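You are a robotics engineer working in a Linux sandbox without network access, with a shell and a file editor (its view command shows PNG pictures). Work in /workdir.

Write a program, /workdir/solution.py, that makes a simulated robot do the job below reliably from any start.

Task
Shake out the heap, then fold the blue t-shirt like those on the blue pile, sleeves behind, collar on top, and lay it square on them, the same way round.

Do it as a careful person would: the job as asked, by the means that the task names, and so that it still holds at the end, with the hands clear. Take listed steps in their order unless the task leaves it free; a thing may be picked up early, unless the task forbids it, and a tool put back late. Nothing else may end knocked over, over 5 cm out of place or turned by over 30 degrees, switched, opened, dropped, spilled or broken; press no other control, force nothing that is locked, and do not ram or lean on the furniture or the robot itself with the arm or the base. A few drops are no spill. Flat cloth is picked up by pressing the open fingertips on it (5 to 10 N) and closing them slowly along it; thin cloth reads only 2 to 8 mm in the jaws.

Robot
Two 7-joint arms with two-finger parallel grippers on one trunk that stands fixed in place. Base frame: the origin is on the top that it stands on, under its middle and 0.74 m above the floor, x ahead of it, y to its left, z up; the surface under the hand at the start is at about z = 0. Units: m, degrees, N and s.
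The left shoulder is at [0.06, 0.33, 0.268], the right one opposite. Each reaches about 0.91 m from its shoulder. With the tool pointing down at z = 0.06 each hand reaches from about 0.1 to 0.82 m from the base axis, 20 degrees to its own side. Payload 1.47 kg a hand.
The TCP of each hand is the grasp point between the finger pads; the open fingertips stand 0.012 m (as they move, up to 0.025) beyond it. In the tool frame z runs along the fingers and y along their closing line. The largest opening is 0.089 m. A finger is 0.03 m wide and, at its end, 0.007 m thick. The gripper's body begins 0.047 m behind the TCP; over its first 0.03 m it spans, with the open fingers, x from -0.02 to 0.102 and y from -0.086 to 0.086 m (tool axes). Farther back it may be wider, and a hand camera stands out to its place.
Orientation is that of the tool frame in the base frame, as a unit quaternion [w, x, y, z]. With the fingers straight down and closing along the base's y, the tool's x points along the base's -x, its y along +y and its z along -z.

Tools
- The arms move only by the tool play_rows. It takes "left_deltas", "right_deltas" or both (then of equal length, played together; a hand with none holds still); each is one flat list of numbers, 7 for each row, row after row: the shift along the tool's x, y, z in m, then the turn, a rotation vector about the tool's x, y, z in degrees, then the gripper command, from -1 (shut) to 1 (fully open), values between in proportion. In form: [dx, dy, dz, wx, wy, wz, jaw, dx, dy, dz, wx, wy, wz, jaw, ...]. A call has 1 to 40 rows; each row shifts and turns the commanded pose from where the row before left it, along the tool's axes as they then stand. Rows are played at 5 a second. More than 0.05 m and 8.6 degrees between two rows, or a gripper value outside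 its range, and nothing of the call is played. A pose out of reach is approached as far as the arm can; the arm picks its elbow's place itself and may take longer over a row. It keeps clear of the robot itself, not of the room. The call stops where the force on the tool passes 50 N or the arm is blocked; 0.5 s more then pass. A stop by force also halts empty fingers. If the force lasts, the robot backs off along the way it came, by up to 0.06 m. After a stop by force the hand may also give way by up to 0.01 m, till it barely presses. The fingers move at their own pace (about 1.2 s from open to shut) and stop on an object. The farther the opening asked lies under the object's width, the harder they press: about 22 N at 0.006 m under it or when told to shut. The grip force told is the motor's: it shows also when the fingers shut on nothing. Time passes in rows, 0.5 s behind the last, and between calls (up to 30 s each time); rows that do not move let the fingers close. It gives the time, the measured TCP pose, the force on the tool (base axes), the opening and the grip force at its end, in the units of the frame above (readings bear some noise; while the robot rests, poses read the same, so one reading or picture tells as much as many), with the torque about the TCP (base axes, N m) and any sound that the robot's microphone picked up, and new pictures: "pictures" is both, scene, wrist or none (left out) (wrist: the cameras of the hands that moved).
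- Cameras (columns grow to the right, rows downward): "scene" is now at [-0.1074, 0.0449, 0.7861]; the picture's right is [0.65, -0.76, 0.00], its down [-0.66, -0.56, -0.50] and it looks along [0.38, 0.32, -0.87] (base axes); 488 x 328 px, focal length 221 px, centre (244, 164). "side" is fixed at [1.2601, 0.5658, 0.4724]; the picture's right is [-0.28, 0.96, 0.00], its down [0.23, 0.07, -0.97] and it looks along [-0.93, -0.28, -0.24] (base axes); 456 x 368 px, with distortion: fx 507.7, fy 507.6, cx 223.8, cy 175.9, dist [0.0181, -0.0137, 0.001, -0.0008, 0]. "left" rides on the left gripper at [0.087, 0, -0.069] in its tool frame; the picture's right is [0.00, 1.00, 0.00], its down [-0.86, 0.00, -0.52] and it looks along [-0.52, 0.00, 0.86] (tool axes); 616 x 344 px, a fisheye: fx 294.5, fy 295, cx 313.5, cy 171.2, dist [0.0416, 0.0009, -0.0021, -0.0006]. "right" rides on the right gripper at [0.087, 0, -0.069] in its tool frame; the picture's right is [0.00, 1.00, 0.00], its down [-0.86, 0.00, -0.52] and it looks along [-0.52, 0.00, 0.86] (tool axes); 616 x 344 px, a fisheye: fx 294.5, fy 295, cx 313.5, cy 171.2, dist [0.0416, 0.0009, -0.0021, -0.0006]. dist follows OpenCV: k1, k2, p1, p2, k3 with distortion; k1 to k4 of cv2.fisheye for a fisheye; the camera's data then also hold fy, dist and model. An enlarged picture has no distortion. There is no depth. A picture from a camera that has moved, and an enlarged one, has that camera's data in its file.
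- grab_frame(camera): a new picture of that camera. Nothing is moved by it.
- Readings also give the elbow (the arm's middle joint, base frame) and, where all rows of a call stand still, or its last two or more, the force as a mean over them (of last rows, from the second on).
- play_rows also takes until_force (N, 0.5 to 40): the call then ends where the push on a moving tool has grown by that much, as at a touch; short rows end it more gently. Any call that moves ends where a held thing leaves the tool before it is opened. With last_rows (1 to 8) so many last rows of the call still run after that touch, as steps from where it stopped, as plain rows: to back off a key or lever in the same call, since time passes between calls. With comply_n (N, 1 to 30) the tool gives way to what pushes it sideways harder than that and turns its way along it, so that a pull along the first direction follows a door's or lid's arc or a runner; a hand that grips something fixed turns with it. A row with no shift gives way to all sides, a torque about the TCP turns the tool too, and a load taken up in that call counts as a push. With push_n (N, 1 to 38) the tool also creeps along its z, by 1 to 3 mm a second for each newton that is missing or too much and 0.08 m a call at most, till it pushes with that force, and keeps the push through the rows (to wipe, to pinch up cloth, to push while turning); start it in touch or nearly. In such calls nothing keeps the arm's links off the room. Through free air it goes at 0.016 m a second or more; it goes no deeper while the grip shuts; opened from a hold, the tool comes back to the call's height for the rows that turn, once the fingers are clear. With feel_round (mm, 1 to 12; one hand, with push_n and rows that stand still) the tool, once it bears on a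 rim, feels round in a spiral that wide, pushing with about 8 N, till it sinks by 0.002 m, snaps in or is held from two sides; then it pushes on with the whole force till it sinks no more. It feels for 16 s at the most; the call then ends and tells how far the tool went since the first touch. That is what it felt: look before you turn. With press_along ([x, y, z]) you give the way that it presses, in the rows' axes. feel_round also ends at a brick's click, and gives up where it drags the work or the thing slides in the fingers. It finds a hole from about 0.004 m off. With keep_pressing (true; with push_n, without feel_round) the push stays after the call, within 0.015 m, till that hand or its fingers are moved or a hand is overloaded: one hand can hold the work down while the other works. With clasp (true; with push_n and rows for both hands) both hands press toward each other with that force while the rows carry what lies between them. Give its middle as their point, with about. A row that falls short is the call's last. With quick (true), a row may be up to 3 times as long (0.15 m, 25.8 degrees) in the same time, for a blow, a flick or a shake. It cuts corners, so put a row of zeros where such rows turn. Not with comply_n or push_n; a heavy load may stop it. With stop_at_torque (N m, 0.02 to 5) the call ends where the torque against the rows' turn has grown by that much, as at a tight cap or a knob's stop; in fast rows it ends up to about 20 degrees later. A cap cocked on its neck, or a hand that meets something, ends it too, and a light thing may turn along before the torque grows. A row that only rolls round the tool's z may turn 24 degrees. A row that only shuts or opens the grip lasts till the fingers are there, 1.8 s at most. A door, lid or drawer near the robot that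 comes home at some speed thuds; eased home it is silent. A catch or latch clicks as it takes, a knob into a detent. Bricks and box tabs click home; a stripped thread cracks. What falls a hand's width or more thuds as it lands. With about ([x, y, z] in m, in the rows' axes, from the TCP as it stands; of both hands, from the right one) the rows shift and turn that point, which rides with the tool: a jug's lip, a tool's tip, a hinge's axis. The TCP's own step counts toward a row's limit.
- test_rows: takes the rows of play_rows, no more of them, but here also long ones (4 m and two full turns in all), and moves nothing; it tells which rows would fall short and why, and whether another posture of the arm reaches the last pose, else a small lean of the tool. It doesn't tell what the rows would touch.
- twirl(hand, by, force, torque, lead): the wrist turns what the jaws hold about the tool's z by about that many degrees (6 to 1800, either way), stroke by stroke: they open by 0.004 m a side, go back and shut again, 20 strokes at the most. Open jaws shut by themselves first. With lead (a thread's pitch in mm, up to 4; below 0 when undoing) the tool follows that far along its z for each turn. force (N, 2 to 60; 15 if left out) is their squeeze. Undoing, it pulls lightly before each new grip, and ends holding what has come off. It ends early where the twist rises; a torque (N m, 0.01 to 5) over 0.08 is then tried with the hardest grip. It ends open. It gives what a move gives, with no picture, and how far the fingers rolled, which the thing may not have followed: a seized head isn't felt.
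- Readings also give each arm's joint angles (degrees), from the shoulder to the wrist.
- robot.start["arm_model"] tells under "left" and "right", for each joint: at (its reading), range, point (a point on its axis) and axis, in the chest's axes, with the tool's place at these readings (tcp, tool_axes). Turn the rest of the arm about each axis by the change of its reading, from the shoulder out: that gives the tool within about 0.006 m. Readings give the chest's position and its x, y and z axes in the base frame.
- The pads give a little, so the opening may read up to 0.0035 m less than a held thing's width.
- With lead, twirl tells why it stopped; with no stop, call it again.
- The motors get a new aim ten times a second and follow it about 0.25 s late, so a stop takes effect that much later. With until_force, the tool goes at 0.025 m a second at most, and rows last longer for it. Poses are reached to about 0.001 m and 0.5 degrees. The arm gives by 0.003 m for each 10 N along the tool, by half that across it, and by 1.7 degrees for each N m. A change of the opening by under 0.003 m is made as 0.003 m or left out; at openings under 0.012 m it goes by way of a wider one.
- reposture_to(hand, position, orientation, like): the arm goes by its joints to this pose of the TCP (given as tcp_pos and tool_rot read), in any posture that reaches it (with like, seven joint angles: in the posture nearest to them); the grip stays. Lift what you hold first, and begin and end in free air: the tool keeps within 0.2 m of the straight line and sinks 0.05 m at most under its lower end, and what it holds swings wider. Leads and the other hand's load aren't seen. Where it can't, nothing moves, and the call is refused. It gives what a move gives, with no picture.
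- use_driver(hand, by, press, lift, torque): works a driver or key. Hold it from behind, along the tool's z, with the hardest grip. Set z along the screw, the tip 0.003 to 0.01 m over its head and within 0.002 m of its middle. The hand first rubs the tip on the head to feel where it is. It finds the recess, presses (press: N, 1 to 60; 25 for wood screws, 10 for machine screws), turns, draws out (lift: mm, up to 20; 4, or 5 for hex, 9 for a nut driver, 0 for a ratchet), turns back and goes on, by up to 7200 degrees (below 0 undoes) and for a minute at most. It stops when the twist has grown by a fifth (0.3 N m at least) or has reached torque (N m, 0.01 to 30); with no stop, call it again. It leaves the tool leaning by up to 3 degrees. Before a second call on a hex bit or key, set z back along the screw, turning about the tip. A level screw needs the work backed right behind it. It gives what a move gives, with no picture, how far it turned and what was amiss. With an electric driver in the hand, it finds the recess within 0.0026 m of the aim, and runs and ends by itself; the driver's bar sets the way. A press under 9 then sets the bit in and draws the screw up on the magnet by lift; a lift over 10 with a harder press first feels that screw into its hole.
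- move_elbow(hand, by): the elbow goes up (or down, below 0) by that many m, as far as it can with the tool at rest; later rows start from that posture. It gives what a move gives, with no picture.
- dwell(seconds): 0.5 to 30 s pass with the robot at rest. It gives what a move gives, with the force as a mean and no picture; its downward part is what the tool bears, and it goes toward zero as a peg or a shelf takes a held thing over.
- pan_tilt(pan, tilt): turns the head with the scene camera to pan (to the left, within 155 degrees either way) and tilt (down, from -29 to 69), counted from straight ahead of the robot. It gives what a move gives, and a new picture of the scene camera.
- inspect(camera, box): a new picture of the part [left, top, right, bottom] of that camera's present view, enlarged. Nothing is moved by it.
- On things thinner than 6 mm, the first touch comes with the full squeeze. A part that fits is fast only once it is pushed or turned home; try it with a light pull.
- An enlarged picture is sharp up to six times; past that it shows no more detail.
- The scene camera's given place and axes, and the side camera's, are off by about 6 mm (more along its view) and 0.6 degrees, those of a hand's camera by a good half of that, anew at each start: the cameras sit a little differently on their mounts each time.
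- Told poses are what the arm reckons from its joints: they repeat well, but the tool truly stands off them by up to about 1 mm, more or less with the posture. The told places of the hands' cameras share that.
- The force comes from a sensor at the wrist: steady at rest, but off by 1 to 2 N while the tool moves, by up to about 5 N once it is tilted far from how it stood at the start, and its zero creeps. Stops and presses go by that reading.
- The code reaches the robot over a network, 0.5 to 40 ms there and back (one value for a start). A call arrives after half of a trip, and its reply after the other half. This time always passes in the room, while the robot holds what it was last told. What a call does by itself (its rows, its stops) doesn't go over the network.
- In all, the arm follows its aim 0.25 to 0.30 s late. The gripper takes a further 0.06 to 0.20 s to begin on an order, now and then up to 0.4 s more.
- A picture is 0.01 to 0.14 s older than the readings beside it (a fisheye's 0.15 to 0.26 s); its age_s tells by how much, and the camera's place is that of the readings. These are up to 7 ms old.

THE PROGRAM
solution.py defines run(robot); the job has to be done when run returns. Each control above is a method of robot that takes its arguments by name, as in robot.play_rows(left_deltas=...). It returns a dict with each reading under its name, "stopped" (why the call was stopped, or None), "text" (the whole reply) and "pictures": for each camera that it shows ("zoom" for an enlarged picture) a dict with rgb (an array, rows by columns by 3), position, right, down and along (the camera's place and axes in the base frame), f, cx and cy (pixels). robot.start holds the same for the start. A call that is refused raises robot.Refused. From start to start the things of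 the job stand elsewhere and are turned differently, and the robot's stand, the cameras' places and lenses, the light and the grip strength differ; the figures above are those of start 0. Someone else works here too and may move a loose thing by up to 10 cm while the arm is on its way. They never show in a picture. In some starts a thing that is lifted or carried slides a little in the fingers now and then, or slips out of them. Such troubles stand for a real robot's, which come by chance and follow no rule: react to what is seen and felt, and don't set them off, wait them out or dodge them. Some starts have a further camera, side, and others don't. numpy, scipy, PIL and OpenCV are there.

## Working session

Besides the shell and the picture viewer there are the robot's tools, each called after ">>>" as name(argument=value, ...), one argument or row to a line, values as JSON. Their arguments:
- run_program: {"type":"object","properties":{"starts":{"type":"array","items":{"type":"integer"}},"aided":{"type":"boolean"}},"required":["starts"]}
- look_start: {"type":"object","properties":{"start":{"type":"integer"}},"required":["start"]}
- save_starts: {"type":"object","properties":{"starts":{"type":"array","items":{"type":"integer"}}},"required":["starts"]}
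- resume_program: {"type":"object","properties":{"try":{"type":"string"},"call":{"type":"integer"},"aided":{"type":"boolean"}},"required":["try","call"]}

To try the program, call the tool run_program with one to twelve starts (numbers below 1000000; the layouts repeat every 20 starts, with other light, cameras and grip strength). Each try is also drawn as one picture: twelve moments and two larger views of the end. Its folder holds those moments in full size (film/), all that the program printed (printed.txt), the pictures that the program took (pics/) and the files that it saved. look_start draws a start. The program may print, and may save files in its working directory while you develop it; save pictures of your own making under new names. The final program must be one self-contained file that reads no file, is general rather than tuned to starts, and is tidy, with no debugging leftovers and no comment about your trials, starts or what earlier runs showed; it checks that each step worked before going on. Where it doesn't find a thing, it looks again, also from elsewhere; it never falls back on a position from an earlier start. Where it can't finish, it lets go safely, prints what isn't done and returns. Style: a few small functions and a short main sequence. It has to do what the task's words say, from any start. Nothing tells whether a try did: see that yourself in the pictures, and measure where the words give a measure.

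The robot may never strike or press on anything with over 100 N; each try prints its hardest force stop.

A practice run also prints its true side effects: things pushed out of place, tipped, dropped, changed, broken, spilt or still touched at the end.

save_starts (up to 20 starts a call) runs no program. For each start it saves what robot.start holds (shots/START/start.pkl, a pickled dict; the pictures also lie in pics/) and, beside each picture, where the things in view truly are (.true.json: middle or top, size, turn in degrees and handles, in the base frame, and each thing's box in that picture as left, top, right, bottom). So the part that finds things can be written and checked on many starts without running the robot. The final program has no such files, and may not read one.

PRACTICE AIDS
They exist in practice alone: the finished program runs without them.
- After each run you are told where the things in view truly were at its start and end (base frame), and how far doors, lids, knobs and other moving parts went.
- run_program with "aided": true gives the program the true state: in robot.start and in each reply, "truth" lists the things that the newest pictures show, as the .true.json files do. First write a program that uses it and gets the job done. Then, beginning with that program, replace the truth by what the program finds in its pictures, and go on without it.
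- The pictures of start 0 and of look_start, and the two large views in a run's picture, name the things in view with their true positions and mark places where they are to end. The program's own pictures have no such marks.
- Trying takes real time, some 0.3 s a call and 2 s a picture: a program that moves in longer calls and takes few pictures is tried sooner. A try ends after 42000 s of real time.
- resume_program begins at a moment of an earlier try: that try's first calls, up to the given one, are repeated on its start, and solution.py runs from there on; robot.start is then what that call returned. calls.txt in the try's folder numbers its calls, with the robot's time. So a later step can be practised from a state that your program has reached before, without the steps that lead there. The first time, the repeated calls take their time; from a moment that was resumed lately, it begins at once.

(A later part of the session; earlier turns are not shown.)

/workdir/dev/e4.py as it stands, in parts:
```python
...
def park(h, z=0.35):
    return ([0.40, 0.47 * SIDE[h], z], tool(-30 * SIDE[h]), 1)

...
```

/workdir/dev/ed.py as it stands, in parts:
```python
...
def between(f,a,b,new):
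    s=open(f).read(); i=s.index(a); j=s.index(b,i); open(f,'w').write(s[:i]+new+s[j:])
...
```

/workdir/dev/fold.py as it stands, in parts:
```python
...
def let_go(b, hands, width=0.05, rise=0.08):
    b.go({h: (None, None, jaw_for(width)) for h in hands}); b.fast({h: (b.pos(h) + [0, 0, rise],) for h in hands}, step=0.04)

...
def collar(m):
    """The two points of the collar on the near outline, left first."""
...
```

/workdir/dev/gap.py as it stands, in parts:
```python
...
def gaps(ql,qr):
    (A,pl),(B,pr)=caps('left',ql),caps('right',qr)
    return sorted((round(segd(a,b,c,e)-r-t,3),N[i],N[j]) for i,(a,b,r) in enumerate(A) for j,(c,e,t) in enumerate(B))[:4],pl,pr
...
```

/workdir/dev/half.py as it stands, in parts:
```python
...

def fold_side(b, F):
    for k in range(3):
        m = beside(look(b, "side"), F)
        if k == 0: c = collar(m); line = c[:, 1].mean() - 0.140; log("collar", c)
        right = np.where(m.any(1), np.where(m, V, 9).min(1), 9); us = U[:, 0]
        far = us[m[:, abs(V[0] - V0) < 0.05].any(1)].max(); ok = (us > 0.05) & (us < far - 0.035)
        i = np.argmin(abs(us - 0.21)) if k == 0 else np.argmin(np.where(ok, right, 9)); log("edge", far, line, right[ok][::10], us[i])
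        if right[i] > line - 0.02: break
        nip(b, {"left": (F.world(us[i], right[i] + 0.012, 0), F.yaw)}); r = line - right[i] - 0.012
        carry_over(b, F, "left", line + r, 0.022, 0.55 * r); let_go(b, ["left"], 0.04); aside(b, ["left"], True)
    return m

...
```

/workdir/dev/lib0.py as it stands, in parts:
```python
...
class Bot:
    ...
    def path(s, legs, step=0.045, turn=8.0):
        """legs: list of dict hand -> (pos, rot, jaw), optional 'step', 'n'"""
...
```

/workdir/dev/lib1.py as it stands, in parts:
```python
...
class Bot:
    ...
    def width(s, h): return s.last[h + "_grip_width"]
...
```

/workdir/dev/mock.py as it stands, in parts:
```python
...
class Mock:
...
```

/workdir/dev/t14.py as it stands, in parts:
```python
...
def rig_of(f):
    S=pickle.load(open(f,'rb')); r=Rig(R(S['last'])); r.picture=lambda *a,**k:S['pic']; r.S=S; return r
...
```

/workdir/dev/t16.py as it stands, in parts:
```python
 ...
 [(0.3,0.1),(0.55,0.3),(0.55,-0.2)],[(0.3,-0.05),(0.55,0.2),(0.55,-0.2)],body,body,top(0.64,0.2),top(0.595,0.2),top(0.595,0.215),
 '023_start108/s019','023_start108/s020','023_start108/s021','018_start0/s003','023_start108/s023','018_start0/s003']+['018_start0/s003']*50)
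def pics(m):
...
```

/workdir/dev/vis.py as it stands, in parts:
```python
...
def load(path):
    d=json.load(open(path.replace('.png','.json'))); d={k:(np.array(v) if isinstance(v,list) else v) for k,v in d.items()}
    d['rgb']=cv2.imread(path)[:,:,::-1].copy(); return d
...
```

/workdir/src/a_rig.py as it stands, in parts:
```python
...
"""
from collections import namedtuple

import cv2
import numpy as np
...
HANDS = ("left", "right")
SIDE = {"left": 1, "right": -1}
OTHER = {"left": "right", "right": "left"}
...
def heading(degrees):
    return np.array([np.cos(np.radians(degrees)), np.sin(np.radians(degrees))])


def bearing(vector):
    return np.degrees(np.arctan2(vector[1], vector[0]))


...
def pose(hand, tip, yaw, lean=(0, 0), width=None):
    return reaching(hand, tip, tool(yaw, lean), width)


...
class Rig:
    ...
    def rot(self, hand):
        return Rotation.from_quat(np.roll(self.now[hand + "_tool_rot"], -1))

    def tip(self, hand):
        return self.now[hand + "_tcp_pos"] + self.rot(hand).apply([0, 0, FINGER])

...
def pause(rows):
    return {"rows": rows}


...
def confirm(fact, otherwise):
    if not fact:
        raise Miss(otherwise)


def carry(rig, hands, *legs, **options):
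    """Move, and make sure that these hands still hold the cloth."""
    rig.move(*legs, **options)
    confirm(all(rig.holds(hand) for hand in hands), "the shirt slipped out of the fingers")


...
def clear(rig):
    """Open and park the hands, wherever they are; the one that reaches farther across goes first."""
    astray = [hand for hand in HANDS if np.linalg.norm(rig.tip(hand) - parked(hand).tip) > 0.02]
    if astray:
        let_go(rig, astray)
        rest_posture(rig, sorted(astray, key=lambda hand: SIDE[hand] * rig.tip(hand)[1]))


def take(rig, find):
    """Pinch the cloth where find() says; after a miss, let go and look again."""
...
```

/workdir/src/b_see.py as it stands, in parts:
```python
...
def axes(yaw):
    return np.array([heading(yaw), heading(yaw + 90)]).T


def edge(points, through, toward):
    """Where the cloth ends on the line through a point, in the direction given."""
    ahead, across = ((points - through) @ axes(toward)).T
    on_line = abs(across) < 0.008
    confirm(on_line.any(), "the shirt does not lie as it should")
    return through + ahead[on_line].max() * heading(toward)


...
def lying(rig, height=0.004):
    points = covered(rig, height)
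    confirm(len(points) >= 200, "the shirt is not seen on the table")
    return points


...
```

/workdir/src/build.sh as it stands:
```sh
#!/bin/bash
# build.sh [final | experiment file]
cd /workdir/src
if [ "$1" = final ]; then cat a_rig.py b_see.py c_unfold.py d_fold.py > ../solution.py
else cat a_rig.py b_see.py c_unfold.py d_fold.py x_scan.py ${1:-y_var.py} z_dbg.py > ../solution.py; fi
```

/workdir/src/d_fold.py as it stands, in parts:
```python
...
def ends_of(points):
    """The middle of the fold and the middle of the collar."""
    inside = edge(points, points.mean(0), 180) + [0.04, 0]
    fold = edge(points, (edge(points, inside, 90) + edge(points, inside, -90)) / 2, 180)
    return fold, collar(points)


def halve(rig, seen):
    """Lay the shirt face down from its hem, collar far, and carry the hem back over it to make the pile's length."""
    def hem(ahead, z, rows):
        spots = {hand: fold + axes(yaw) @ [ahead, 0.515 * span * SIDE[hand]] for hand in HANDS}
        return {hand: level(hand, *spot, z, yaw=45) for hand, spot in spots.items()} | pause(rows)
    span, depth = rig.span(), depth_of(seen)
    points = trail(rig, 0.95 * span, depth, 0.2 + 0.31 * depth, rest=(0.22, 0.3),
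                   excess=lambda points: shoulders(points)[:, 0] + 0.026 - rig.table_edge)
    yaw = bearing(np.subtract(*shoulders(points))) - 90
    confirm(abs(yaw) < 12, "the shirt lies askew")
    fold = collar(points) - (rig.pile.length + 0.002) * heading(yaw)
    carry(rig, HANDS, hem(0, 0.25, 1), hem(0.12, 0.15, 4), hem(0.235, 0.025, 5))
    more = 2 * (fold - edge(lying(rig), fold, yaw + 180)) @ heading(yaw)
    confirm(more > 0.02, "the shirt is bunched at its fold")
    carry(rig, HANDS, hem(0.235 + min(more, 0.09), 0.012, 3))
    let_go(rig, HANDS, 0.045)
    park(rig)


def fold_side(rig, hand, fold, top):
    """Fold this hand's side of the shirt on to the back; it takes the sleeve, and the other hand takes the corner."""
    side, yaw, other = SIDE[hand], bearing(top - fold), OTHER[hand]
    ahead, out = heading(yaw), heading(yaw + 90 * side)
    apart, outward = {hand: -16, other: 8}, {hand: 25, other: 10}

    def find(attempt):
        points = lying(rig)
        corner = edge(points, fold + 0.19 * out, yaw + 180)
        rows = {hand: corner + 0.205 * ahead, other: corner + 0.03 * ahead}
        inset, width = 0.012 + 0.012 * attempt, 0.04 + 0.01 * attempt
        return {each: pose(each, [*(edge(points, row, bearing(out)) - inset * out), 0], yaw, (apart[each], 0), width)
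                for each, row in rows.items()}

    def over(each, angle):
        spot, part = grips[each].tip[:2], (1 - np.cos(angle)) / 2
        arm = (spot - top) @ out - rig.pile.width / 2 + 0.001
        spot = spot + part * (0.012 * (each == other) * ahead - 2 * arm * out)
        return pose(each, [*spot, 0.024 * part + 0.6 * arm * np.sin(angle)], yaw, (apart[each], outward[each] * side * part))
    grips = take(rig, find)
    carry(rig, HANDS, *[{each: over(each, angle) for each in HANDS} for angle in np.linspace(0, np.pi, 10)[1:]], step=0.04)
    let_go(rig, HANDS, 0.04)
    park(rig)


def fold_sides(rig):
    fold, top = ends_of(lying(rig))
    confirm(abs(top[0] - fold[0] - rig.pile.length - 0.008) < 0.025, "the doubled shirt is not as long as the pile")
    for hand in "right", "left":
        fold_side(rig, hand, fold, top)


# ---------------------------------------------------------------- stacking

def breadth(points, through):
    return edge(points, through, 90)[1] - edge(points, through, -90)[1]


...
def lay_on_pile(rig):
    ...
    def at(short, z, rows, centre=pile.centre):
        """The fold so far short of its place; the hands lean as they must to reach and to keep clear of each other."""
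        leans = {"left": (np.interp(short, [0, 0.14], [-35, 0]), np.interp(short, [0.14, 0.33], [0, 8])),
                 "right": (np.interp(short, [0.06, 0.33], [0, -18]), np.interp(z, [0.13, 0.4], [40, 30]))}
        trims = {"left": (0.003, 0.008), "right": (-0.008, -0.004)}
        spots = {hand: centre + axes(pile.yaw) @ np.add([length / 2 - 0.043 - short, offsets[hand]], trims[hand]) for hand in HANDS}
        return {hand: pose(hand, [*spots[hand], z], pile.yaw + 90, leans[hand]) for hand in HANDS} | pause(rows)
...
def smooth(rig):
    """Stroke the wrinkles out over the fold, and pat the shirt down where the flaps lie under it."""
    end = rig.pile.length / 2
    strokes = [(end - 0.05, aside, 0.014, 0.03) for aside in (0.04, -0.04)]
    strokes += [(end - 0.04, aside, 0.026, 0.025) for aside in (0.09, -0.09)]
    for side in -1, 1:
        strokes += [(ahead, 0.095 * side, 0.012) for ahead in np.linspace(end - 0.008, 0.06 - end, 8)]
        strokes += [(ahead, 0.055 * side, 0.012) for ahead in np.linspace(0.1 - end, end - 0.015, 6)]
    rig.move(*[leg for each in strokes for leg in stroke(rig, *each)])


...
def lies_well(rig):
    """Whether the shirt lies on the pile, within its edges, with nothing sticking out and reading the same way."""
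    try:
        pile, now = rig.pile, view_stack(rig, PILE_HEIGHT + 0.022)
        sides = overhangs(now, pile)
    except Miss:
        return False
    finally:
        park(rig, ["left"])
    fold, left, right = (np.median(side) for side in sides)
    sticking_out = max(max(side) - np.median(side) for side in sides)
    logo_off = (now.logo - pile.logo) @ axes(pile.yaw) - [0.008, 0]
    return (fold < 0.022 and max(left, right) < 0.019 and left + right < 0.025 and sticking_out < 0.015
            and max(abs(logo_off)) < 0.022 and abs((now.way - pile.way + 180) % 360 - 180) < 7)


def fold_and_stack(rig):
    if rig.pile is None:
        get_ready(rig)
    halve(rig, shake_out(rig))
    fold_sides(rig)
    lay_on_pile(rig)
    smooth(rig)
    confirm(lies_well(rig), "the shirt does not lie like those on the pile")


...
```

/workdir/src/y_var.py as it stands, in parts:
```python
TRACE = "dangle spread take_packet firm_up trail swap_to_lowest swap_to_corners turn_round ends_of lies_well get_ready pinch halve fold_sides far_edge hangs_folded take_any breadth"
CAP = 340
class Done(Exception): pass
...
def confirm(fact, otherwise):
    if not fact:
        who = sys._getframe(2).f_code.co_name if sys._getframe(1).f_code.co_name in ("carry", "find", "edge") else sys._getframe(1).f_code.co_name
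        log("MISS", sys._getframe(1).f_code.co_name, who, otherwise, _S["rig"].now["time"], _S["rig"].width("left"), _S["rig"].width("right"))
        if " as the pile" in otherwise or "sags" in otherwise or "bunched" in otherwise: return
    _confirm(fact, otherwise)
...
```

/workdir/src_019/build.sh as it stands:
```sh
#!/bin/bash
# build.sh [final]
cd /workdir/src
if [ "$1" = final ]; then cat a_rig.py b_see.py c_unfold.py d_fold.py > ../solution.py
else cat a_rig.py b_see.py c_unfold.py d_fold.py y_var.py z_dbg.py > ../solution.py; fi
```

```bash
cd /workdir && python dev/t33.py runs/025_* runs/024_* 2>&1 | sed 's/open.*| folded/folded/'; grep -n "arm = " src_024/d_fold.py
```

```text
start208 L 367 folded [135, 144, 145, 147] [128, 136, 142, 127] w [263, 279, 287, 274] | pile w [280, 302, 304, 302] mid [5, 5, 11, 17]
start212 L 366 folded [134, 139, 141, 141] [129, 134, 127, 124] w [262, 273, 269, 265] | pile w [271, 279, 286, 282] mid [4, 6, 6, 4]
start213 L 364 folded [135, 152, 152, 155] [120, 132, 142, 159] w [254, 285, 294, 315] | pile w [255, 283, 295, 289] mid [-3, -4, -8, -7]
start214 L 373 folded [140, 145, 138, 136] [122, 137, 139, 140] w [263, 283, 277, 275] | pile w [279, 286, 282, 286] mid [3, -2, -11, -8]
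start215 L 369 folded [140, 148, 149, 151] [122, 133, 137, 140] w [262, 281, 287, 291] | pile w [276, 296, 306, 298] mid [1, -4, -7, -2]
start218 L 362 folded [150, 151, 144, 132] [135, 142, 147, 149] w [285, 293, 291, 281] | pile w [294, 306, 314, 302] mid [2, -1, -5, -4]
4_start0 L 367 folded [148, 156, 152, 149] [139, 146, 143, 140] w [287, 302, 295, 289] | pile w [296, 306, 310, 306] mid [-7, -5, -3, -5]
4_start1 L 373 folded [140, 148, 147, 144] [134, 135, 135, 130] w [274, 282, 282, 274] | pile w [271, 275, 286, 280] mid [0, 0, -7, -8]
_start17 L 364 folded [137, 140, 145, 148] [138, 143, 138, 133] w [275, 283, 283, 281] | pile w [276, 280, 290, 296] mid [0, -3, -5, -9]
4_start2 L 376 folded [145, 149, 148, 148] [137, 148, 153, 157] w [282, 297, 301, 305] | pile w [302, 310, 317, 298] mid [-11, -9, -11, -8]
4_start3 L 365 folded [145, 143, 135, 132] [120, 135, 143, 141] w [265, 278, 278, 273] | pile w [269, 276, 285, 295] mid [1, -12, -20, -19]
4_start4 L 353 folded [137, 148, 151, 149] [123, 134, 138, 138] w [260, 282, 289, 287] | pile w [260, 277, 285, 285] mid [2, 5, 9, 11]
4_start6 L 367 folded [147, 144, 141, 138] [133, 140, 142, 141] w [280, 284, 283, 279] | pile w [294, 304, 310, 306] mid [1, -1, 0, -1]
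4_start7 L 349 folded [143, 150, 152, 153] [122, 128, 130, 133] w [264, 278, 283, 286] | pile w [272, 291, 297, 294] mid [-2, -2, -5, -5]
4_start9 L 365 folded [149, 154, 154, 151] [134, 147, 149, 152] w [283, 301, 302, 302] | pile w [297, 309, 320, 307] mid [-2, -5, -4, -6]
62:        arm = (spot - top) @ out - rig.pile.width / 2 - 0.007
```

```bash
cd /workdir && for d in runs/026_*; do grep "snap" $d/log.txt | tail -1; done; cat dev/hmap.py | head -50
```

```text
  snap 41 view_stack t=423.4 neck [0.191, 0.534, 0.041] top 0.073
  snap 28 view_stack t=300.6 neck [0.214, 0.508, 0.041] top 0.072
  snap 25 view_stack t=276.1 neck [0.17, 0.509, 0.045] top 0.077
  snap 27 view_stack t=302.4 neck [0.201, 0.485, 0.041] top 0.081
  snap 29 view_stack t=314.4 neck [0.192, 0.501, 0.041] top 0.071
  snap 31 view_stack t=320.0 neck [0.209, 0.471, 0.041] top 0.076
"""height maps from pairs of scan pictures: python dev/hmap.py CELLW first_of_pair.pkl ..."""
import sys,pickle,glob,re,os,cv2,numpy as np
from scipy import ndimage as nd
sys.path.insert(0,'/workdir/dev'); from mont import mont
from t14 import project,is_blue
RES=0.0012
def samp(p,X,Y,Z):
    uv=project(p,np.stack([X,Y,Z+0*X],-1)).astype(np.float32)-0.5
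    return cv2.remap(np.ascontiguousarray(p['rgb']),uv[...,0],uv[...,1],cv2.INTER_LINEAR)
def hmap(f):
    k=int(re.search(r'/s(\d+)_',f)[1]); g=glob.glob(os.path.dirname(f)+'/s%03d_*'%(k+1))[0]
    S=[pickle.load(open(x,'rb')) for x in(f,g)]; P=[s['pic'] for s in S]
    c=(np.array(P[0]['position'])+P[1]['position'])/2; cx,cy=(c[0]-0.02,c[1]-0.04) if c[1]>0.3 else (c[0]+0.02,c[1])
    X,Y=np.meshgrid(np.arange(cx+0.25,cx-0.23,-RES),np.arange(cy+0.2,cy-0.2,-RES),indexing='ij'); zs=np.arange(-0.008,0.115,0.0015)
    def hp(im): g=np.log(im.astype(np.float32).mean(-1)+8); d=cv2.GaussianBlur(g,(0,0),0.7)-cv2.GaussianBlur(g,(0,0),3); return d/np.sqrt(cv2.GaussianBlur(d*d,(0,0),3)+1e-5)
    sc=np.array([cv2.GaussianBlur(hp(samp(P[0],X,Y,z))*hp(samp(P[1],X,Y,z)),(0,0),5) for z in zs]); sc=nd.gaussian_filter1d(sc,1,axis=0)
    H=nd.median_filter(zs[sc.argmax(0)],9); Q=sc.max(0); a,b=samp(P[0],X,Y,H),samp(P[1],X,Y,H); im=np.where((Y>cy)[...,None],b,a)
    m=nd.binary_fill_holes(nd.binary_opening(is_blue(a)&is_blue(b),iterations=3)); lab,n=nd.label(m); m=lab==lab[m.shape[0]//2,m.shape[1]//2]
    return X,Y,H,Q,im,m,S[0]['truth']
def draw(f):
    X,Y,H,Q,im,m,T=hmap(f); inner=nd.binary_erosion(m,iterations=5)&(Q>0.25); h=H[inner]; med=np.median(h); t=T.get('blue t-shirt',{})
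    txt='med%.0f p5 %.0f p95 %.0f p99 %.0f top%.0f'%tuple(1000*np.array([med,*np.percentile(h,[5,95,99]),t.get('top_z',0)]))
    col=cv2.applyColorMap(np.clip((H-med+0.02)/0.05*255,0,255).astype(np.uint8),cv2.COLORMAP_JET); col[~m|(Q<0.2)]=40
    out=np.hstack([np.clip(im[...,::-1]*1.25,0,255).astype(np.uint8),col]); px=lambda p:(int((Y[0,0]-p[1])/RES),int((X[0,0]-p[0])/RES))
    p=T.get('folded blue t-shirt')
    if p and Y.mean()>0.3:
        a=np.radians(p['yaw']-90); R=np.array([[np.cos(a),-np.sin(a)],[np.sin(a),np.cos(a)]])
        cv2.polylines(out,[np.array([px(p['centre'][:2]+R@v) for v in([.18,.143],[.18,-.143],[-.18,-.143],[-.18,.143])])],True,(0,255,255),1)
    name=re.search(r'(\d+)_start(\d+)/s(\d+)',f); name='%s_%s/%s'%name.groups(); print(name,txt)
    cv2.putText(out,name+' '+txt,(3,18),0,0.62,(0,255,255),2); return out
if __name__=='__main__': mont([draw(f) for f in sys.argv[3:]],'/workdir/v/m.png',int(sys.argv[1]),int(sys.argv[2]))
```

```bash
cd /workdir && python dev/hmap.py 3 620 $(for d in runs/026_*; do ls $d/s*_scan.pkl | head -1; done)
```

```text
026_203/039 med64 p5 52 p95 74 p99 77 top73
026_205/026 med59 p5 47 p95 67 p99 71 top72
026_210/023 med55 p5 40 p95 65 p99 67 top77
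026_211/025 med59 p5 46 p95 67 p99 74 top81
026_216/027 med62 p5 -8 p95 97 p99 113 top71
026_219/029 med61 p5 47 p95 70 p99 73 top76
```

View /workdir/v/m.png

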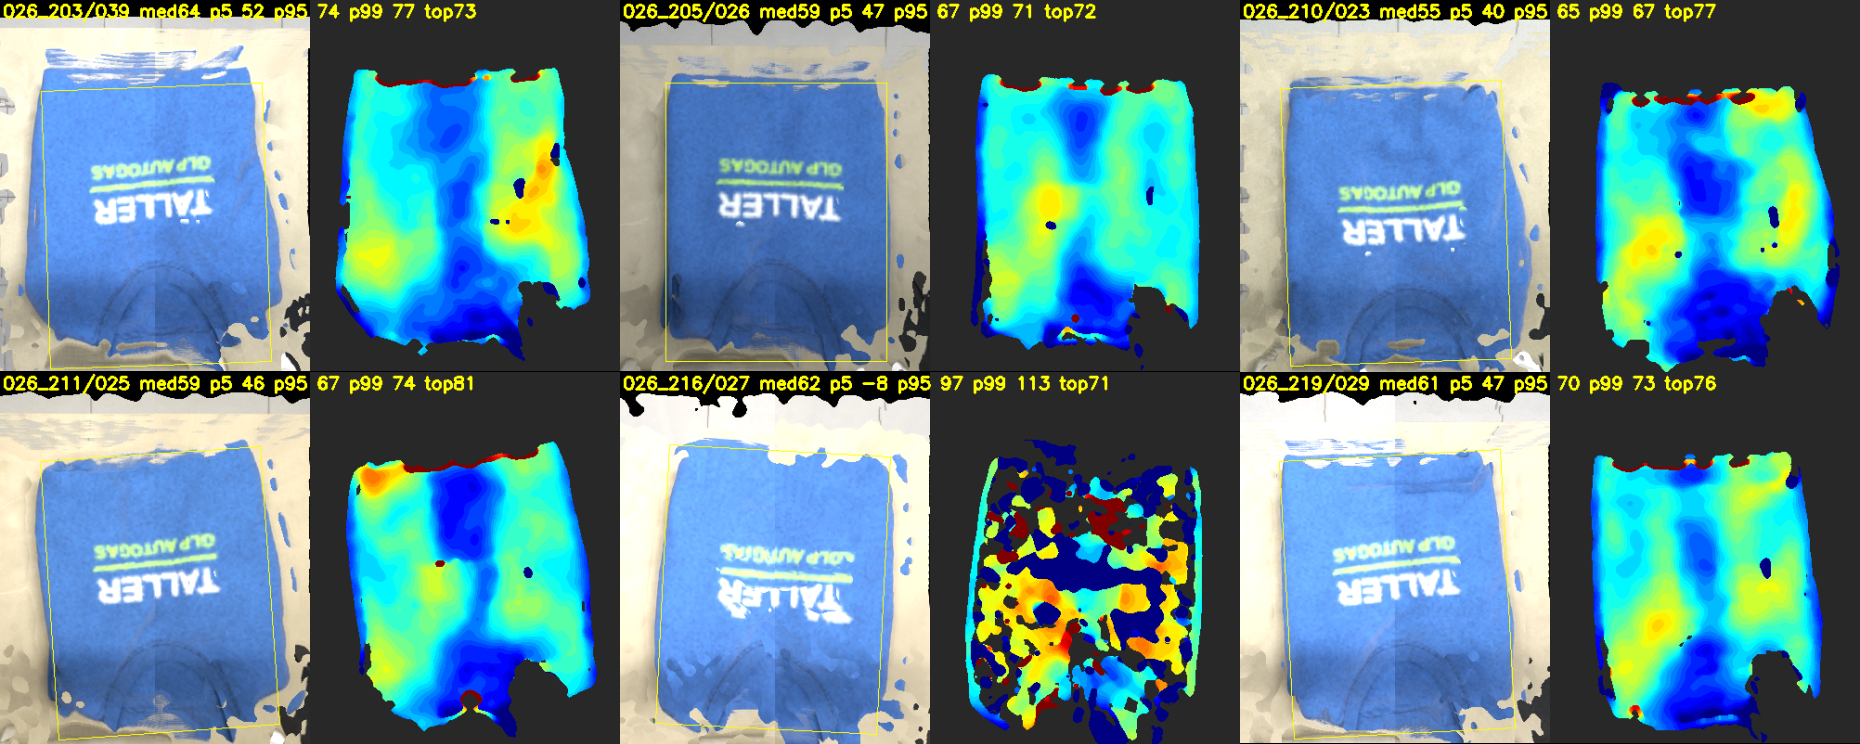

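```bash
cd /workdir && cp -r src src_026 && python - <<'E'
import sys; sys.path.insert(0,'dev'); from ed import *
between(D,'def fold_side(','# ---------------------------------------------------------------- stacking','''def fold_side(rig, hand, fold, top):
    """Fold this hand's side of the shirt on to the back: the other hand reaches over for the sleeve, this one takes the corner."""
    side, yaw, other = SIDE[hand], bearing(top - fold), OTHER[hand]
    ahead, out = heading(yaw), heading(yaw + 90 * side)

    def find(each, distance, twist, lean, attempt):
        points = lying(rig)
        row = edge(points, fold + 0.19 * out, yaw + 180) + distance * ahead
        spot = edge(points, row, bearing(out)) - 0.012 * (1 + attempt) * out
        return {each: pose(each, [*spot, 0], yaw + twist * side, (lean, 0), 0.04 + 0.01 * attempt)}

    def over(each, angle):
        lean, creep, spare = (15, 0.012, 0.001) if each == hand else (-12, 0, -0.004)
        spot, part = grips[each].tip[:2], (1 - np.cos(angle)) / 2
        arm = (spot - top) @ out - rig.pile.width / 2 - spare
        spot = spot + part * (creep * ahead - 2 * arm * out)
        return {each: pose(each, [*spot, 0.024 * part + 0.6 * arm * np.sin(angle)], yaw, (lean, 25 * side * part))}
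    grips = take(rig, partial(find, other, 0.205, 30, 0))
    carry(rig, [other], over(other, 0.2), step=0.04)
    grips |= take(rig, partial(find, hand, 0.03, 0, 15))
    carry(rig, HANDS, *[over(hand, angle) | over(other, angle) for angle in np.linspace(0, np.pi, 10)[1:]], step=0.04)
    let_go(rig, HANDS, 0.04)
    park(rig)


def fold_sides(rig):
    """Fold in the right side, then the left one so far that the two make the pile's width."""
    fold, top = ends_of(lying(rig))
    confirm(abs(top[0] - fold[0] - rig.pile.length - 0.008) < 0.025, "the doubled shirt is not as long as the pile")
    fold_side(rig, "right", fold, top)
    middle = (fold + top) / 2
    shift = edge(lying(rig, 0.008), middle, -90) + [0, rig.pile.width / 2 - 0.008] - middle
    confirm(abs(shift[1]) < 0.025, "the first side is not folded in as far as the pile's")
    fold_side(rig, "left", fold + shift, top + shift)


''')
sub(A,'from collections import namedtuple\n','from collections import namedtuple\nfrom functools import partial\n')
between(D,'    fold = collar(points) - (rig.pile.length','    let_go(rig, HANDS, 0.045)','''    fold = collar(points) - (rig.pile.length + 0.011) * heading(yaw)
    carry(rig, HANDS, hem(0, 0.25, 1), hem(0.14, 0.18, 4), hem(0.26, 0.04, 5))
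    more = 2 * (fold - edge(lying(rig), fold, yaw + 180)) @ heading(yaw)
    confirm(more > -0.015, "the shirt is bunched at its fold")
    carry(rig, HANDS, *[hem(0.26 + min(more, 0.055), z, 2) for z in (0.032, 0.012)])
''')
sub(D,'trims = {"left": (0.003, 0.008), "right": (-0.008, -0.004)}','trims = {"left": (0.003, 0.01), "right": (-0.008, -0.002)}')
sub(D,'''        strokes += [(ahead, 0.055 * side, 0.012) for ahead in np.linspace(0.1 - end, end - 0.015, 6)]
''','''        strokes += [(ahead, 0.055 * side, 0.012) for ahead in np.linspace(0.1 - end, end - 0.015, 6)]
        strokes += [(end - 0.005, 0.076 * side, 0.012)]
''')
between(D,'    fold, left, right = (np.median(side)','def fold_and_stack','''    fold, left, right = (np.percentile(side, 90) for side in sides)
    sticking_out = max(max(side) - np.median(side) for side in sides)
    logo_off = (now.logo - pile.logo) @ axes(pile.yaw) - [0.008, 0]
    return (fold < 0.025 and max(left, right) < 0.023 and left + right < 0.028 and sticking_out < 0.015
            and max(abs(logo_off)) < 0.022 and abs((now.way - pile.way + 180) % 360 - 180) < 7)


''')
sub(A,'''        let_go(rig, astray)
        rest_posture''','''        try:
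            let_go(rig, astray)
        except Miss:
            confirm(min(rig.tip(hand)[2] for hand in astray) > 0.05, "the hands do not come off the table")
        rest_posture''')
E
cat dev/t34.py; cat > dev/t35.py <<'E'
import sys,pickle,numpy as np,re,glob
sys.path.insert(0,'/workdir/dev'); import mock,t17,gap
from t14 import rig_of,lying
src=''.join(open(f'/workdir/src/{n}.py').read() for n in('a_rig','b_see','c_unfold','d_fold'))
for f in sys.argv[1:]:
    S=pickle.load(open(f,'rb')); G={}; exec(src,G); print('==',f)
    r=rig_of(f); r.pile=t17.pile; P=lying(r)
    m=mock.Mock(S['last'],None); rig=G['Rig'](m); rig.pile=t17.pile
    G['lying']=lambda rig,h=0:P; p0=G['pinch']; c0=G['carry']
    def pinch(rig,g):
        r=p0(rig,g); print('   pinch',{h:(v.tip[:2].round(2).tolist(),round(float(np.degrees(np.arcsin(v.rot.as_matrix()[2,1]))),1),np.round(m.q[h]).astype(int).tolist()) for h,v in g.items()},*map(str,gap.gaps(m.q['left'],m.q['right'])[0][0])); return r
    G['pinch']=pinch; t0=m.t
    for hand in('right','left'): G['fold_side'](rig,hand,*G['ends_of'](P))
    print(m.t-t0)
E
python dev/t35.py runs/026_start203/s022* runs/025_start210/s017* runs/026_start219/s023*; python dev/t34.py runs/02[456]_*
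```

```text
"""replay the final check on saved pictures"""
import sys,glob; sys.path.insert(0,'/workdir/dev')
import t14; from t14 import *
for r in sys.argv[1:]:
    vs=sorted(glob.glob(r+'/s*view_stack.pkl'))
    if len(vs)<3: continue
    rig=rig_of(vs[-1]); rig.pile=stack_in(rig_of(vs[-2]).S['pic'],0.035)
    t14.view_stack=lambda rig,h:stack_in(rig.S['pic'],h); t14.park=lambda *a:None
    print(r[-8:],t14.lies_well(rig),end='; ')
== runs/026_start203/s022_fold_sides.pkl
   pinch {'left': ([0.41, -0.29], 0.9, [60, 63, 0, 53, 0, 61, 26])} 0.152 fore body
call 4 t=199.8 rows 10 {'gap': (-0.007, 3)} {'right': [0.24, -0.24, 0.03]}
call 5 t=200.5 rows 1 {'gap': (0.032, 0)} {'right': [0.24, -0.24, 0.03]}
   pinch {'right': ([0.24, -0.25], 10.3, [29, -18, 0, 173, -9, 36, 40])} 0.032 flange cam
call 6 t=203.4 rows 12 {'gap': (0.036, 0)} {'left': [0.44, -0.03, 0.05], 'right': [0.26, -0.06, 0.05]}
   pinch {'right': ([0.45, 0.25], 0.0, [56, 62, 0, 56, 0, 63, 30])} 0.177 body fore
call 13 t=214.9 rows 10 {'gap': (0.014, 3)} {'left': [0.28, 0.22, 0.03]}
   pinch {'left': ([0.28, 0.22], -6.5, [30, -15, 0, 173, -17, 24, 41])} 0.048 cam flange
30.799999999999983
== runs/025_start210/s017_fold_sides.pkl
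   pinch {'left': ([0.44, -0.33], 6.0, [60, 66, 0, 51, 0, 51, 30])} 0.16 flange fingers
call 4 t=163.4 rows 10 {'gap': (-0.025, 3)} {'right': [0.26, -0.22, 0.03]}
   pinch {'right': ([0.26, -0.23], 7.2, [31, -17, 0, 175, -15, 26, 44])} 0.053 body cam
   pinch {'right': ([0.44, 0.29], -1.9, [59, 64, 0, 52, 0, 60, 29])} 0.16 body fore
call 13 t=179.5 rows 9 {'gap': (0.003, 2)} {'left': [0.26, 0.24, 0.03]}
call 14 t=180.2 rows 1 {'gap': (0.039, 0)} {'left': [0.26, 0.24, 0.03]}
   pinch {'left': ([0.26, 0.24], -7.1, [27, -18, 0, 174, -12, 28, 37])} 0.039 cam flange
31.599999999999966
== runs/026_start219/s023_fold_sides.pkl
   pinch {'left': ([0.43, -0.28], 0.8, [58, 64, 0, 52, 0, 62, 22])} 0.159 fore body
call 4 t=206.2 rows 10 {'gap': (0.005, 3)} {'right': [0.26, -0.24, 0.03]}
call 5 t=206.9 rows 1 {'gap': (0.034, 0)} {'right': [0.26, -0.24, 0.03]}
   pinch {'right': ([0.26, -0.24], 7.4, [28, -17, 0, 174, -12, 28, 44])} 0.034 flange cam
call 6 t=209.2 rows 9 {'gap': (0.033, 0)} {'left': [0.46, -0.04, 0.05], 'right': [0.29, -0.05, 0.05]}
   pinch {'right': ([0.5, 0.24], -1.9, [53, 64, 0, 51, 0, 60, 29])} 0.196 body fore
call 13 t=220.3 rows 9 {'gap': (0.037, 3)} {'left': [0.32, 0.22, 0.03]}
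   pinch {'left': ([0.32, 0.22], -3.3, [20, -11, 0, 173, -28, 11, 41])} 0.048 cam flange
29.799999999999983
4_start0 False; 4_start1 True; _start17 True; 4_start2 False; 4_start3 False; 4_start4 True; 4_start6 False; 4_start7 True; 4_start9 False; start208 False; start212 True; start213 False; start214 True; start215 True; start218 False; start203 False; start205 True; start210 True; start211 True; start216 True; start219 True; 
```

```bash
cd /workdir && python - <<'E'
import sys; sys.path.insert(0,'dev'); from ed import *
between(D,'        lean, creep, spare =','        arm = (spot - top)','''        spot, part = grips[each].tip[:2], (1 - np.cos(angle)) / 2
        lean, creep, spare = (15, 0.012, 0.001) if each == hand else (16 * part - 30, 0, -0.004)
''')
sub(D,'carry(rig, [other], over(other, 0.2), step=0.04)','carry(rig, [other], over(other, 0.25) | pause(4))')
E
python dev/t35.py runs/026_start203/s022* runs/025_start210/s017* runs/026_start219/s023* runs/023_start102/s*fold_sides* runs/026_start210/s017*
```

```text
== runs/026_start203/s022_fold_sides.pkl
   pinch {'left': ([0.41, -0.29], 0.9, [60, 63, 0, 53, 0, 61, 26])} 0.152 fore body
   pinch {'right': ([0.24, -0.25], 10.3, [29, -18, 0, 173, -9, 36, 40])} 0.048 flange cam
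   pinch {'right': ([0.45, 0.25], 0.0, [56, 62, 0, 56, 0, 63, 30])} 0.177 body fore
   pinch {'left': ([0.28, 0.22], -6.5, [30, -15, 0, 173, -17, 24, 41])} 0.062 cam flange
30.599999999999966
== runs/025_start210/s017_fold_sides.pkl
   pinch {'left': ([0.44, -0.33], 6.0, [60, 66, 0, 51, 0, 51, 30])} 0.16 flange fingers
call 4 t=163.4 rows 10 {'gap': (0.024, 3)} {'right': [0.26, -0.22, 0.03]}
   pinch {'right': ([0.26, -0.23], 7.2, [31, -17, 0, 175, -15, 26, 44])} 0.067 flange cam
   pinch {'right': ([0.44, 0.29], -1.9, [59, 64, 0, 52, 0, 60, 29])} 0.16 body fore
   pinch {'left': ([0.26, 0.24], -7.1, [27, -18, 0, 174, -12, 28, 37])} 0.053 cam flange
31.599999999999966
== runs/026_start219/s023_fold_sides.pkl
   pinch {'left': ([0.43, -0.28], 0.8, [58, 64, 0, 52, 0, 62, 22])} 0.159 fore body
   pinch {'right': ([0.26, -0.24], 7.4, [28, -17, 0, 174, -12, 28, 44])} 0.05 flange cam
   pinch {'right': ([0.5, 0.24], -1.9, [53, 64, 0, 51, 0, 60, 29])} 0.196 body fore
   pinch {'left': ([0.32, 0.22], -3.3, [20, -11, 0, 173, -28, 11, 41])} 0.066 cam flange
30.0
== runs/023_start102/s019_fold_sides.pkl
   pinch {'left': ([0.39, -0.26], 0.0, [61, 54, 0, 70, 0, 56, 31])} 0.174 fore body
   pinch {'right': ([0.21, -0.22], 13.7, [43, -19, 0, 174, -12, 39, 51])} 0.064 flange cam
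   pinch {'right': ([0.38, 0.26], 0.0, [61, 55, 0, 68, 0, 57, 31])} 0.169 body fore
call 13 t=166.6 rows 10 {'gap': (0.039, 2)} {'left': [0.21, 0.22, 0.03]}
   pinch {'left': ([0.21, 0.22], -13.6, [42, -20, 0, 174, -12, 39, 50])} 0.065 cam flange
29.599999999999937
== runs/026_start210/s017_fold_sides.pkl
   pinch {'left': ([0.51, -0.23], 1.8, [52, 63, 0, 54, 0, 59, 27])} 0.204 fore body
   pinch {'right': ([0.33, -0.21], 2.1, [18, -9, 0, 172, -46, 7, 57])} 0.072 flange cam
   pinch {'right': ([0.47, 0.3], -3.6, [57, 64, 0, 54, 0, 52, 21])} 0.174 body fore
   pinch {'left': ([0.3, 0.25], -4.2, [20, -14, 0, 173, -13, 21, 38])} 0.045 cam flange
30.19999999999999
```

```bash
cd /workdir && python - <<'E'
import sys; sys.path.insert(0,'dev'); from ed import *
sub(D,'(15, 0.012, 0.001)','(8, 0.012, 0.001)')
sub(D,'partial(find, hand, 0.03, 0, 15)','partial(find, hand, 0.03, 0, 8)')
sub(D,'carry(rig, [other], over(other, 0.25) | pause(4))','carry(rig, [other], over(other, 0.25) | {hand: pose(hand, [0.27, 0.36 * side, 0.22], yaw)} | pause(4))')
E
python dev/t35.py runs/026_start203/s022* runs/025_start210/s017* runs/023_start102/s*fold_sides* runs/026_start210/s017*
```

```text
== runs/026_start203/s022_fold_sides.pkl
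   pinch {'left': ([0.41, -0.29], 0.9, [60, 63, 0, 53, 0, 61, 26])} 0.152 fore body
call 3 t=197.3 rows 4 {'right elbow x': (-0.152, 3)} {'left': [0.42, -0.28, 0.04], 'right': [0.27, -0.36, 0.24]}
call 4 t=199.2 rows 7 {'right elbow x': (-0.138, 0)} {'right': [0.24, -0.24, 0.03]}
   pinch {'right': ([0.24, -0.25], 7.1, [27, -19, 0, 175, -5, 34, 35])} 0.047 flange cam
   pinch {'right': ([0.45, 0.25], 0.0, [56, 62, 0, 56, 0, 63, 30])} 0.177 body fore
call 12 t=211.8 rows 4 {'left elbow x': (-0.152, 3)} {'left': [0.27, 0.36, 0.24], 'right': [0.46, 0.24, 0.04]}
call 13 t=214.1 rows 9 {'left elbow x': (-0.15, 0)} {'left': [0.28, 0.22, 0.03]}
   pinch {'left': ([0.28, 0.22], -3.7, [29, -14, 0, 173, -10, 23, 33])} 0.059 cam flange
30.0
== runs/025_start210/s017_fold_sides.pkl
   pinch {'left': ([0.44, -0.33], 6.0, [60, 66, 0, 51, 0, 51, 30])} 0.16 flange fingers
call 3 t=160.9 rows 4 {'right elbow x': (-0.152, 3)} {'left': [0.44, -0.31, 0.05], 'right': [0.27, -0.36, 0.24]}
call 4 t=163.0 rows 8 {'right elbow x': (-0.153, 0)} {'right': [0.26, -0.22, 0.03]}
   pinch {'right': ([0.26, -0.23], 4.6, [29, -17, 0, 175, -8, 26, 37])} 0.063 flange cam
   pinch {'right': ([0.44, 0.29], -1.9, [59, 64, 0, 52, 0, 60, 29])} 0.16 body fore
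call 12 t=176.6 rows 4 {'left elbow x': (-0.152, 3)} {'left': [0.27, 0.36, 0.24], 'right': [0.45, 0.27, 0.04]}
call 13 t=178.5 rows 7 {'left elbow x': (-0.136, 0)} {'left': [0.26, 0.24, 0.03]}
   pinch {'left': ([0.26, 0.24], -4.7, [25, -18, 0, 174, -6, 28, 31])} 0.05 cam flange
30.799999999999955
== runs/023_start102/s019_fold_sides.pkl
   pinch {'left': ([0.39, -0.26], 0.0, [61, 54, 0, 70, 0, 56, 31])} 0.174 fore body
call 3 t=149.4 rows 4 {'right elbow x': (-0.152, 3)} {'left': [0.4, -0.25, 0.04], 'right': [0.27, -0.36, 0.24]}
call 4 t=151.7 rows 9 {'right elbow x': (-0.156, 0)} {'right': [0.21, -0.22, 0.03]}
   pinch {'right': ([0.21, -0.22], 10.4, [39, -20, 0, 175, -6, 37, 44])} 0.059 flange cam
   pinch {'right': ([0.38, 0.26], 0.0, [61, 55, 0, 68, 0, 57, 31])} 0.169 body fore
call 12 t=163.9 rows 4 {'left elbow x': (-0.152, 3)} {'left': [0.27, 0.36, 0.24], 'right': [0.4, 0.25, 0.04]}
call 13 t=166.2 rows 9 {'left elbow x': (-0.154, 0)} {'left': [0.21, 0.22, 0.03]}
   pinch {'left': ([0.21, 0.22], -11.4, [39, -18, 0, 173, -6, 39, 43])} 0.059 cam flange
29.19999999999996
== runs/026_start210/s017_fold_sides.pkl
   pinch {'left': ([0.51, -0.23], 1.8, [52, 63, 0, 54, 0, 59, 27])} 0.204 fore body
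call 3 t=159.5 rows 4 {'right elbow x': (-0.152, 3)} {'left': [0.51, -0.22, 0.04], 'right': [0.27, -0.36, 0.24]}
call 4 t=161.8 rows 9 {'right elbow x': (-0.146, 0)} {'right': [0.33, -0.21, 0.03]}
   pinch {'right': ([0.33, -0.21], 0.8, [23, -8, 0, 171, -17, 11, 33])} 0.063 flange cam
   pinch {'right': ([0.47, 0.3], -3.6, [57, 64, 0, 54, 0, 52, 21])} 0.174 body fore
call 12 t=174.8 rows 4 {'left elbow x': (-0.152, 3)} {'left': [0.27, 0.36, 0.24], 'right': [0.47, 0.28, 0.04]}
call 13 t=176.7 rows 7 {'left elbow x': (-0.136, 0)} {'left': [0.29, 0.25, 0.03]}
   pinch {'left': ([0.3, 0.25], -1.7, [19, -15, 0, 175, -8, 19, 32])} 0.046 cam flange
29.799999999999983
```

```bash
cd /workdir && sed -i 's/\[0.27, 0.36 \* side, 0.22\]/[0.28, 0.4 * side, 0.14]/' src/d_fold.py && python dev/t35.py runs/026_start203/s022* runs/025_start210/s017* runs/023_start102/s*fold_sides* runs/026_start210/s017* | grep -v "   pinch"; sed -i 's/" as the pile" in otherwise/" as the pile" in otherwise/; s/^CAP = 340/CAP = 380/' src/y_var.py; bash src/build.sh; python - <<'E'
import re
s=open('/workdir/dev/t16.py').read()
s=s.replace("'023_start108/s019','023_start108/s020','023_start108/s021'","'023_start108/s019','023_start108/s020','023_start108/s020','023_start108/s021','023_start108/s021','023_start108/s021'")
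open('/workdir/dev/t16.py','w').write(s)
E
SP=0.68 TOP=42/s011 python dev/t16.py "[0.36,0.52,2]" 2>&1 | cut -c1-200 | grep -v "^GRIPS\|^swap\|^spread\|^dangle\|^get_r\|^PILE\|repos"
```

```text
== runs/026_start203/s022_fold_sides.pkl
30.0
== runs/025_start210/s017_fold_sides.pkl
call 4 t=163.2 rows 9 {'right elbow x': (-0.126, 0)} {'right': [0.26, -0.22, 0.03]}
30.799999999999955
== runs/023_start102/s019_fold_sides.pkl
call 4 t=151.7 rows 9 {'right elbow x': (-0.133, 0)} {'right': [0.21, -0.22, 0.03]}
call 13 t=166.2 rows 9 {'left elbow x': (-0.131, 0)} {'left': [0.21, 0.22, 0.03]}
29.19999999999996
== runs/026_start210/s017_fold_sides.pkl
29.799999999999983
['lay_on_pile'] call 90 t=178.0 rows 25 {'gap': (0.038, 24)} {'left': [0.17, 0.62, 0.46], 'right': [0.17, 0.39, 0.46]}
248.6 106
far_edge t=11.6 w=0.089,0.089 ->0.602
take_any t=17.4 w=0.089,0.005 ->right holding=(right)
trail t=90.1 w=0.005,0.005 ->None span=0.620 depth=0.448 heights=[0.296,0.261] rest=(0.240,0.050) beyond=0.672 _=0
trail t=111.3 w=0.005,0.005 ->None span=0.392 depth=0.710 heights=[0.445,0.443] rest=(0.220,0.300) beyond=0.672 _=1
halve t=119.0 w=0.045000002,0.045000002 ->None depth=0.710 more=0.036 fold=[0.232,-0.001] span=0.412 yaw=0.000
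ends_of t=119.0 w=0.045000002,0.045000002 ->([0.236,-0.015],[0.601,-0.047]) inside=[0.274,-0.028] fold=[0.236,-0.015]
fold_sides t=148.4 w=0.039999981999999996,0.039999981999999996 ->None fold=[0.236,-0.015] top=[0.601,-0.047] middle=[0.418,-0.031] shift=[0.0,-0.003]
ends_of t=150.4 w=0.089,0.039999981999999996 ->([0.226,-0.012],[0.589,-0.047]) inside=[0.266,-0.019] fold=[0.226,-0.012]
breadth t=150.4 w=0.089,0.039999981999999996 ->0.278 through=[0.408,-0.03]
firm_up t=169.6 w=0.005,0.005 ->None _=1 thin=(left,right)
take_packet t=169.6 w=0.005,0.005 ->(0.363,(0.102,-0.102)) packet=(0.363,-0.012) yaws=(82,120)
hangs_folded t=172.5 w=0.005,0.005 ->True length=0.363 top=0.012 bottom=-0.368
  slow smooth 266 rows 56.700
TOP _
lies_well t=248.6 w=0.089,0.0350000065 ->False fold=-0.004 left=-0.003 right=-0.006 sticking_out=0.015 logo_off=[-0.007,0.001]
CHECK False
lies_well t=248.6 w=0.089,0.0350000065 ->None
ABORT _ 248.600
wall 15.795
```

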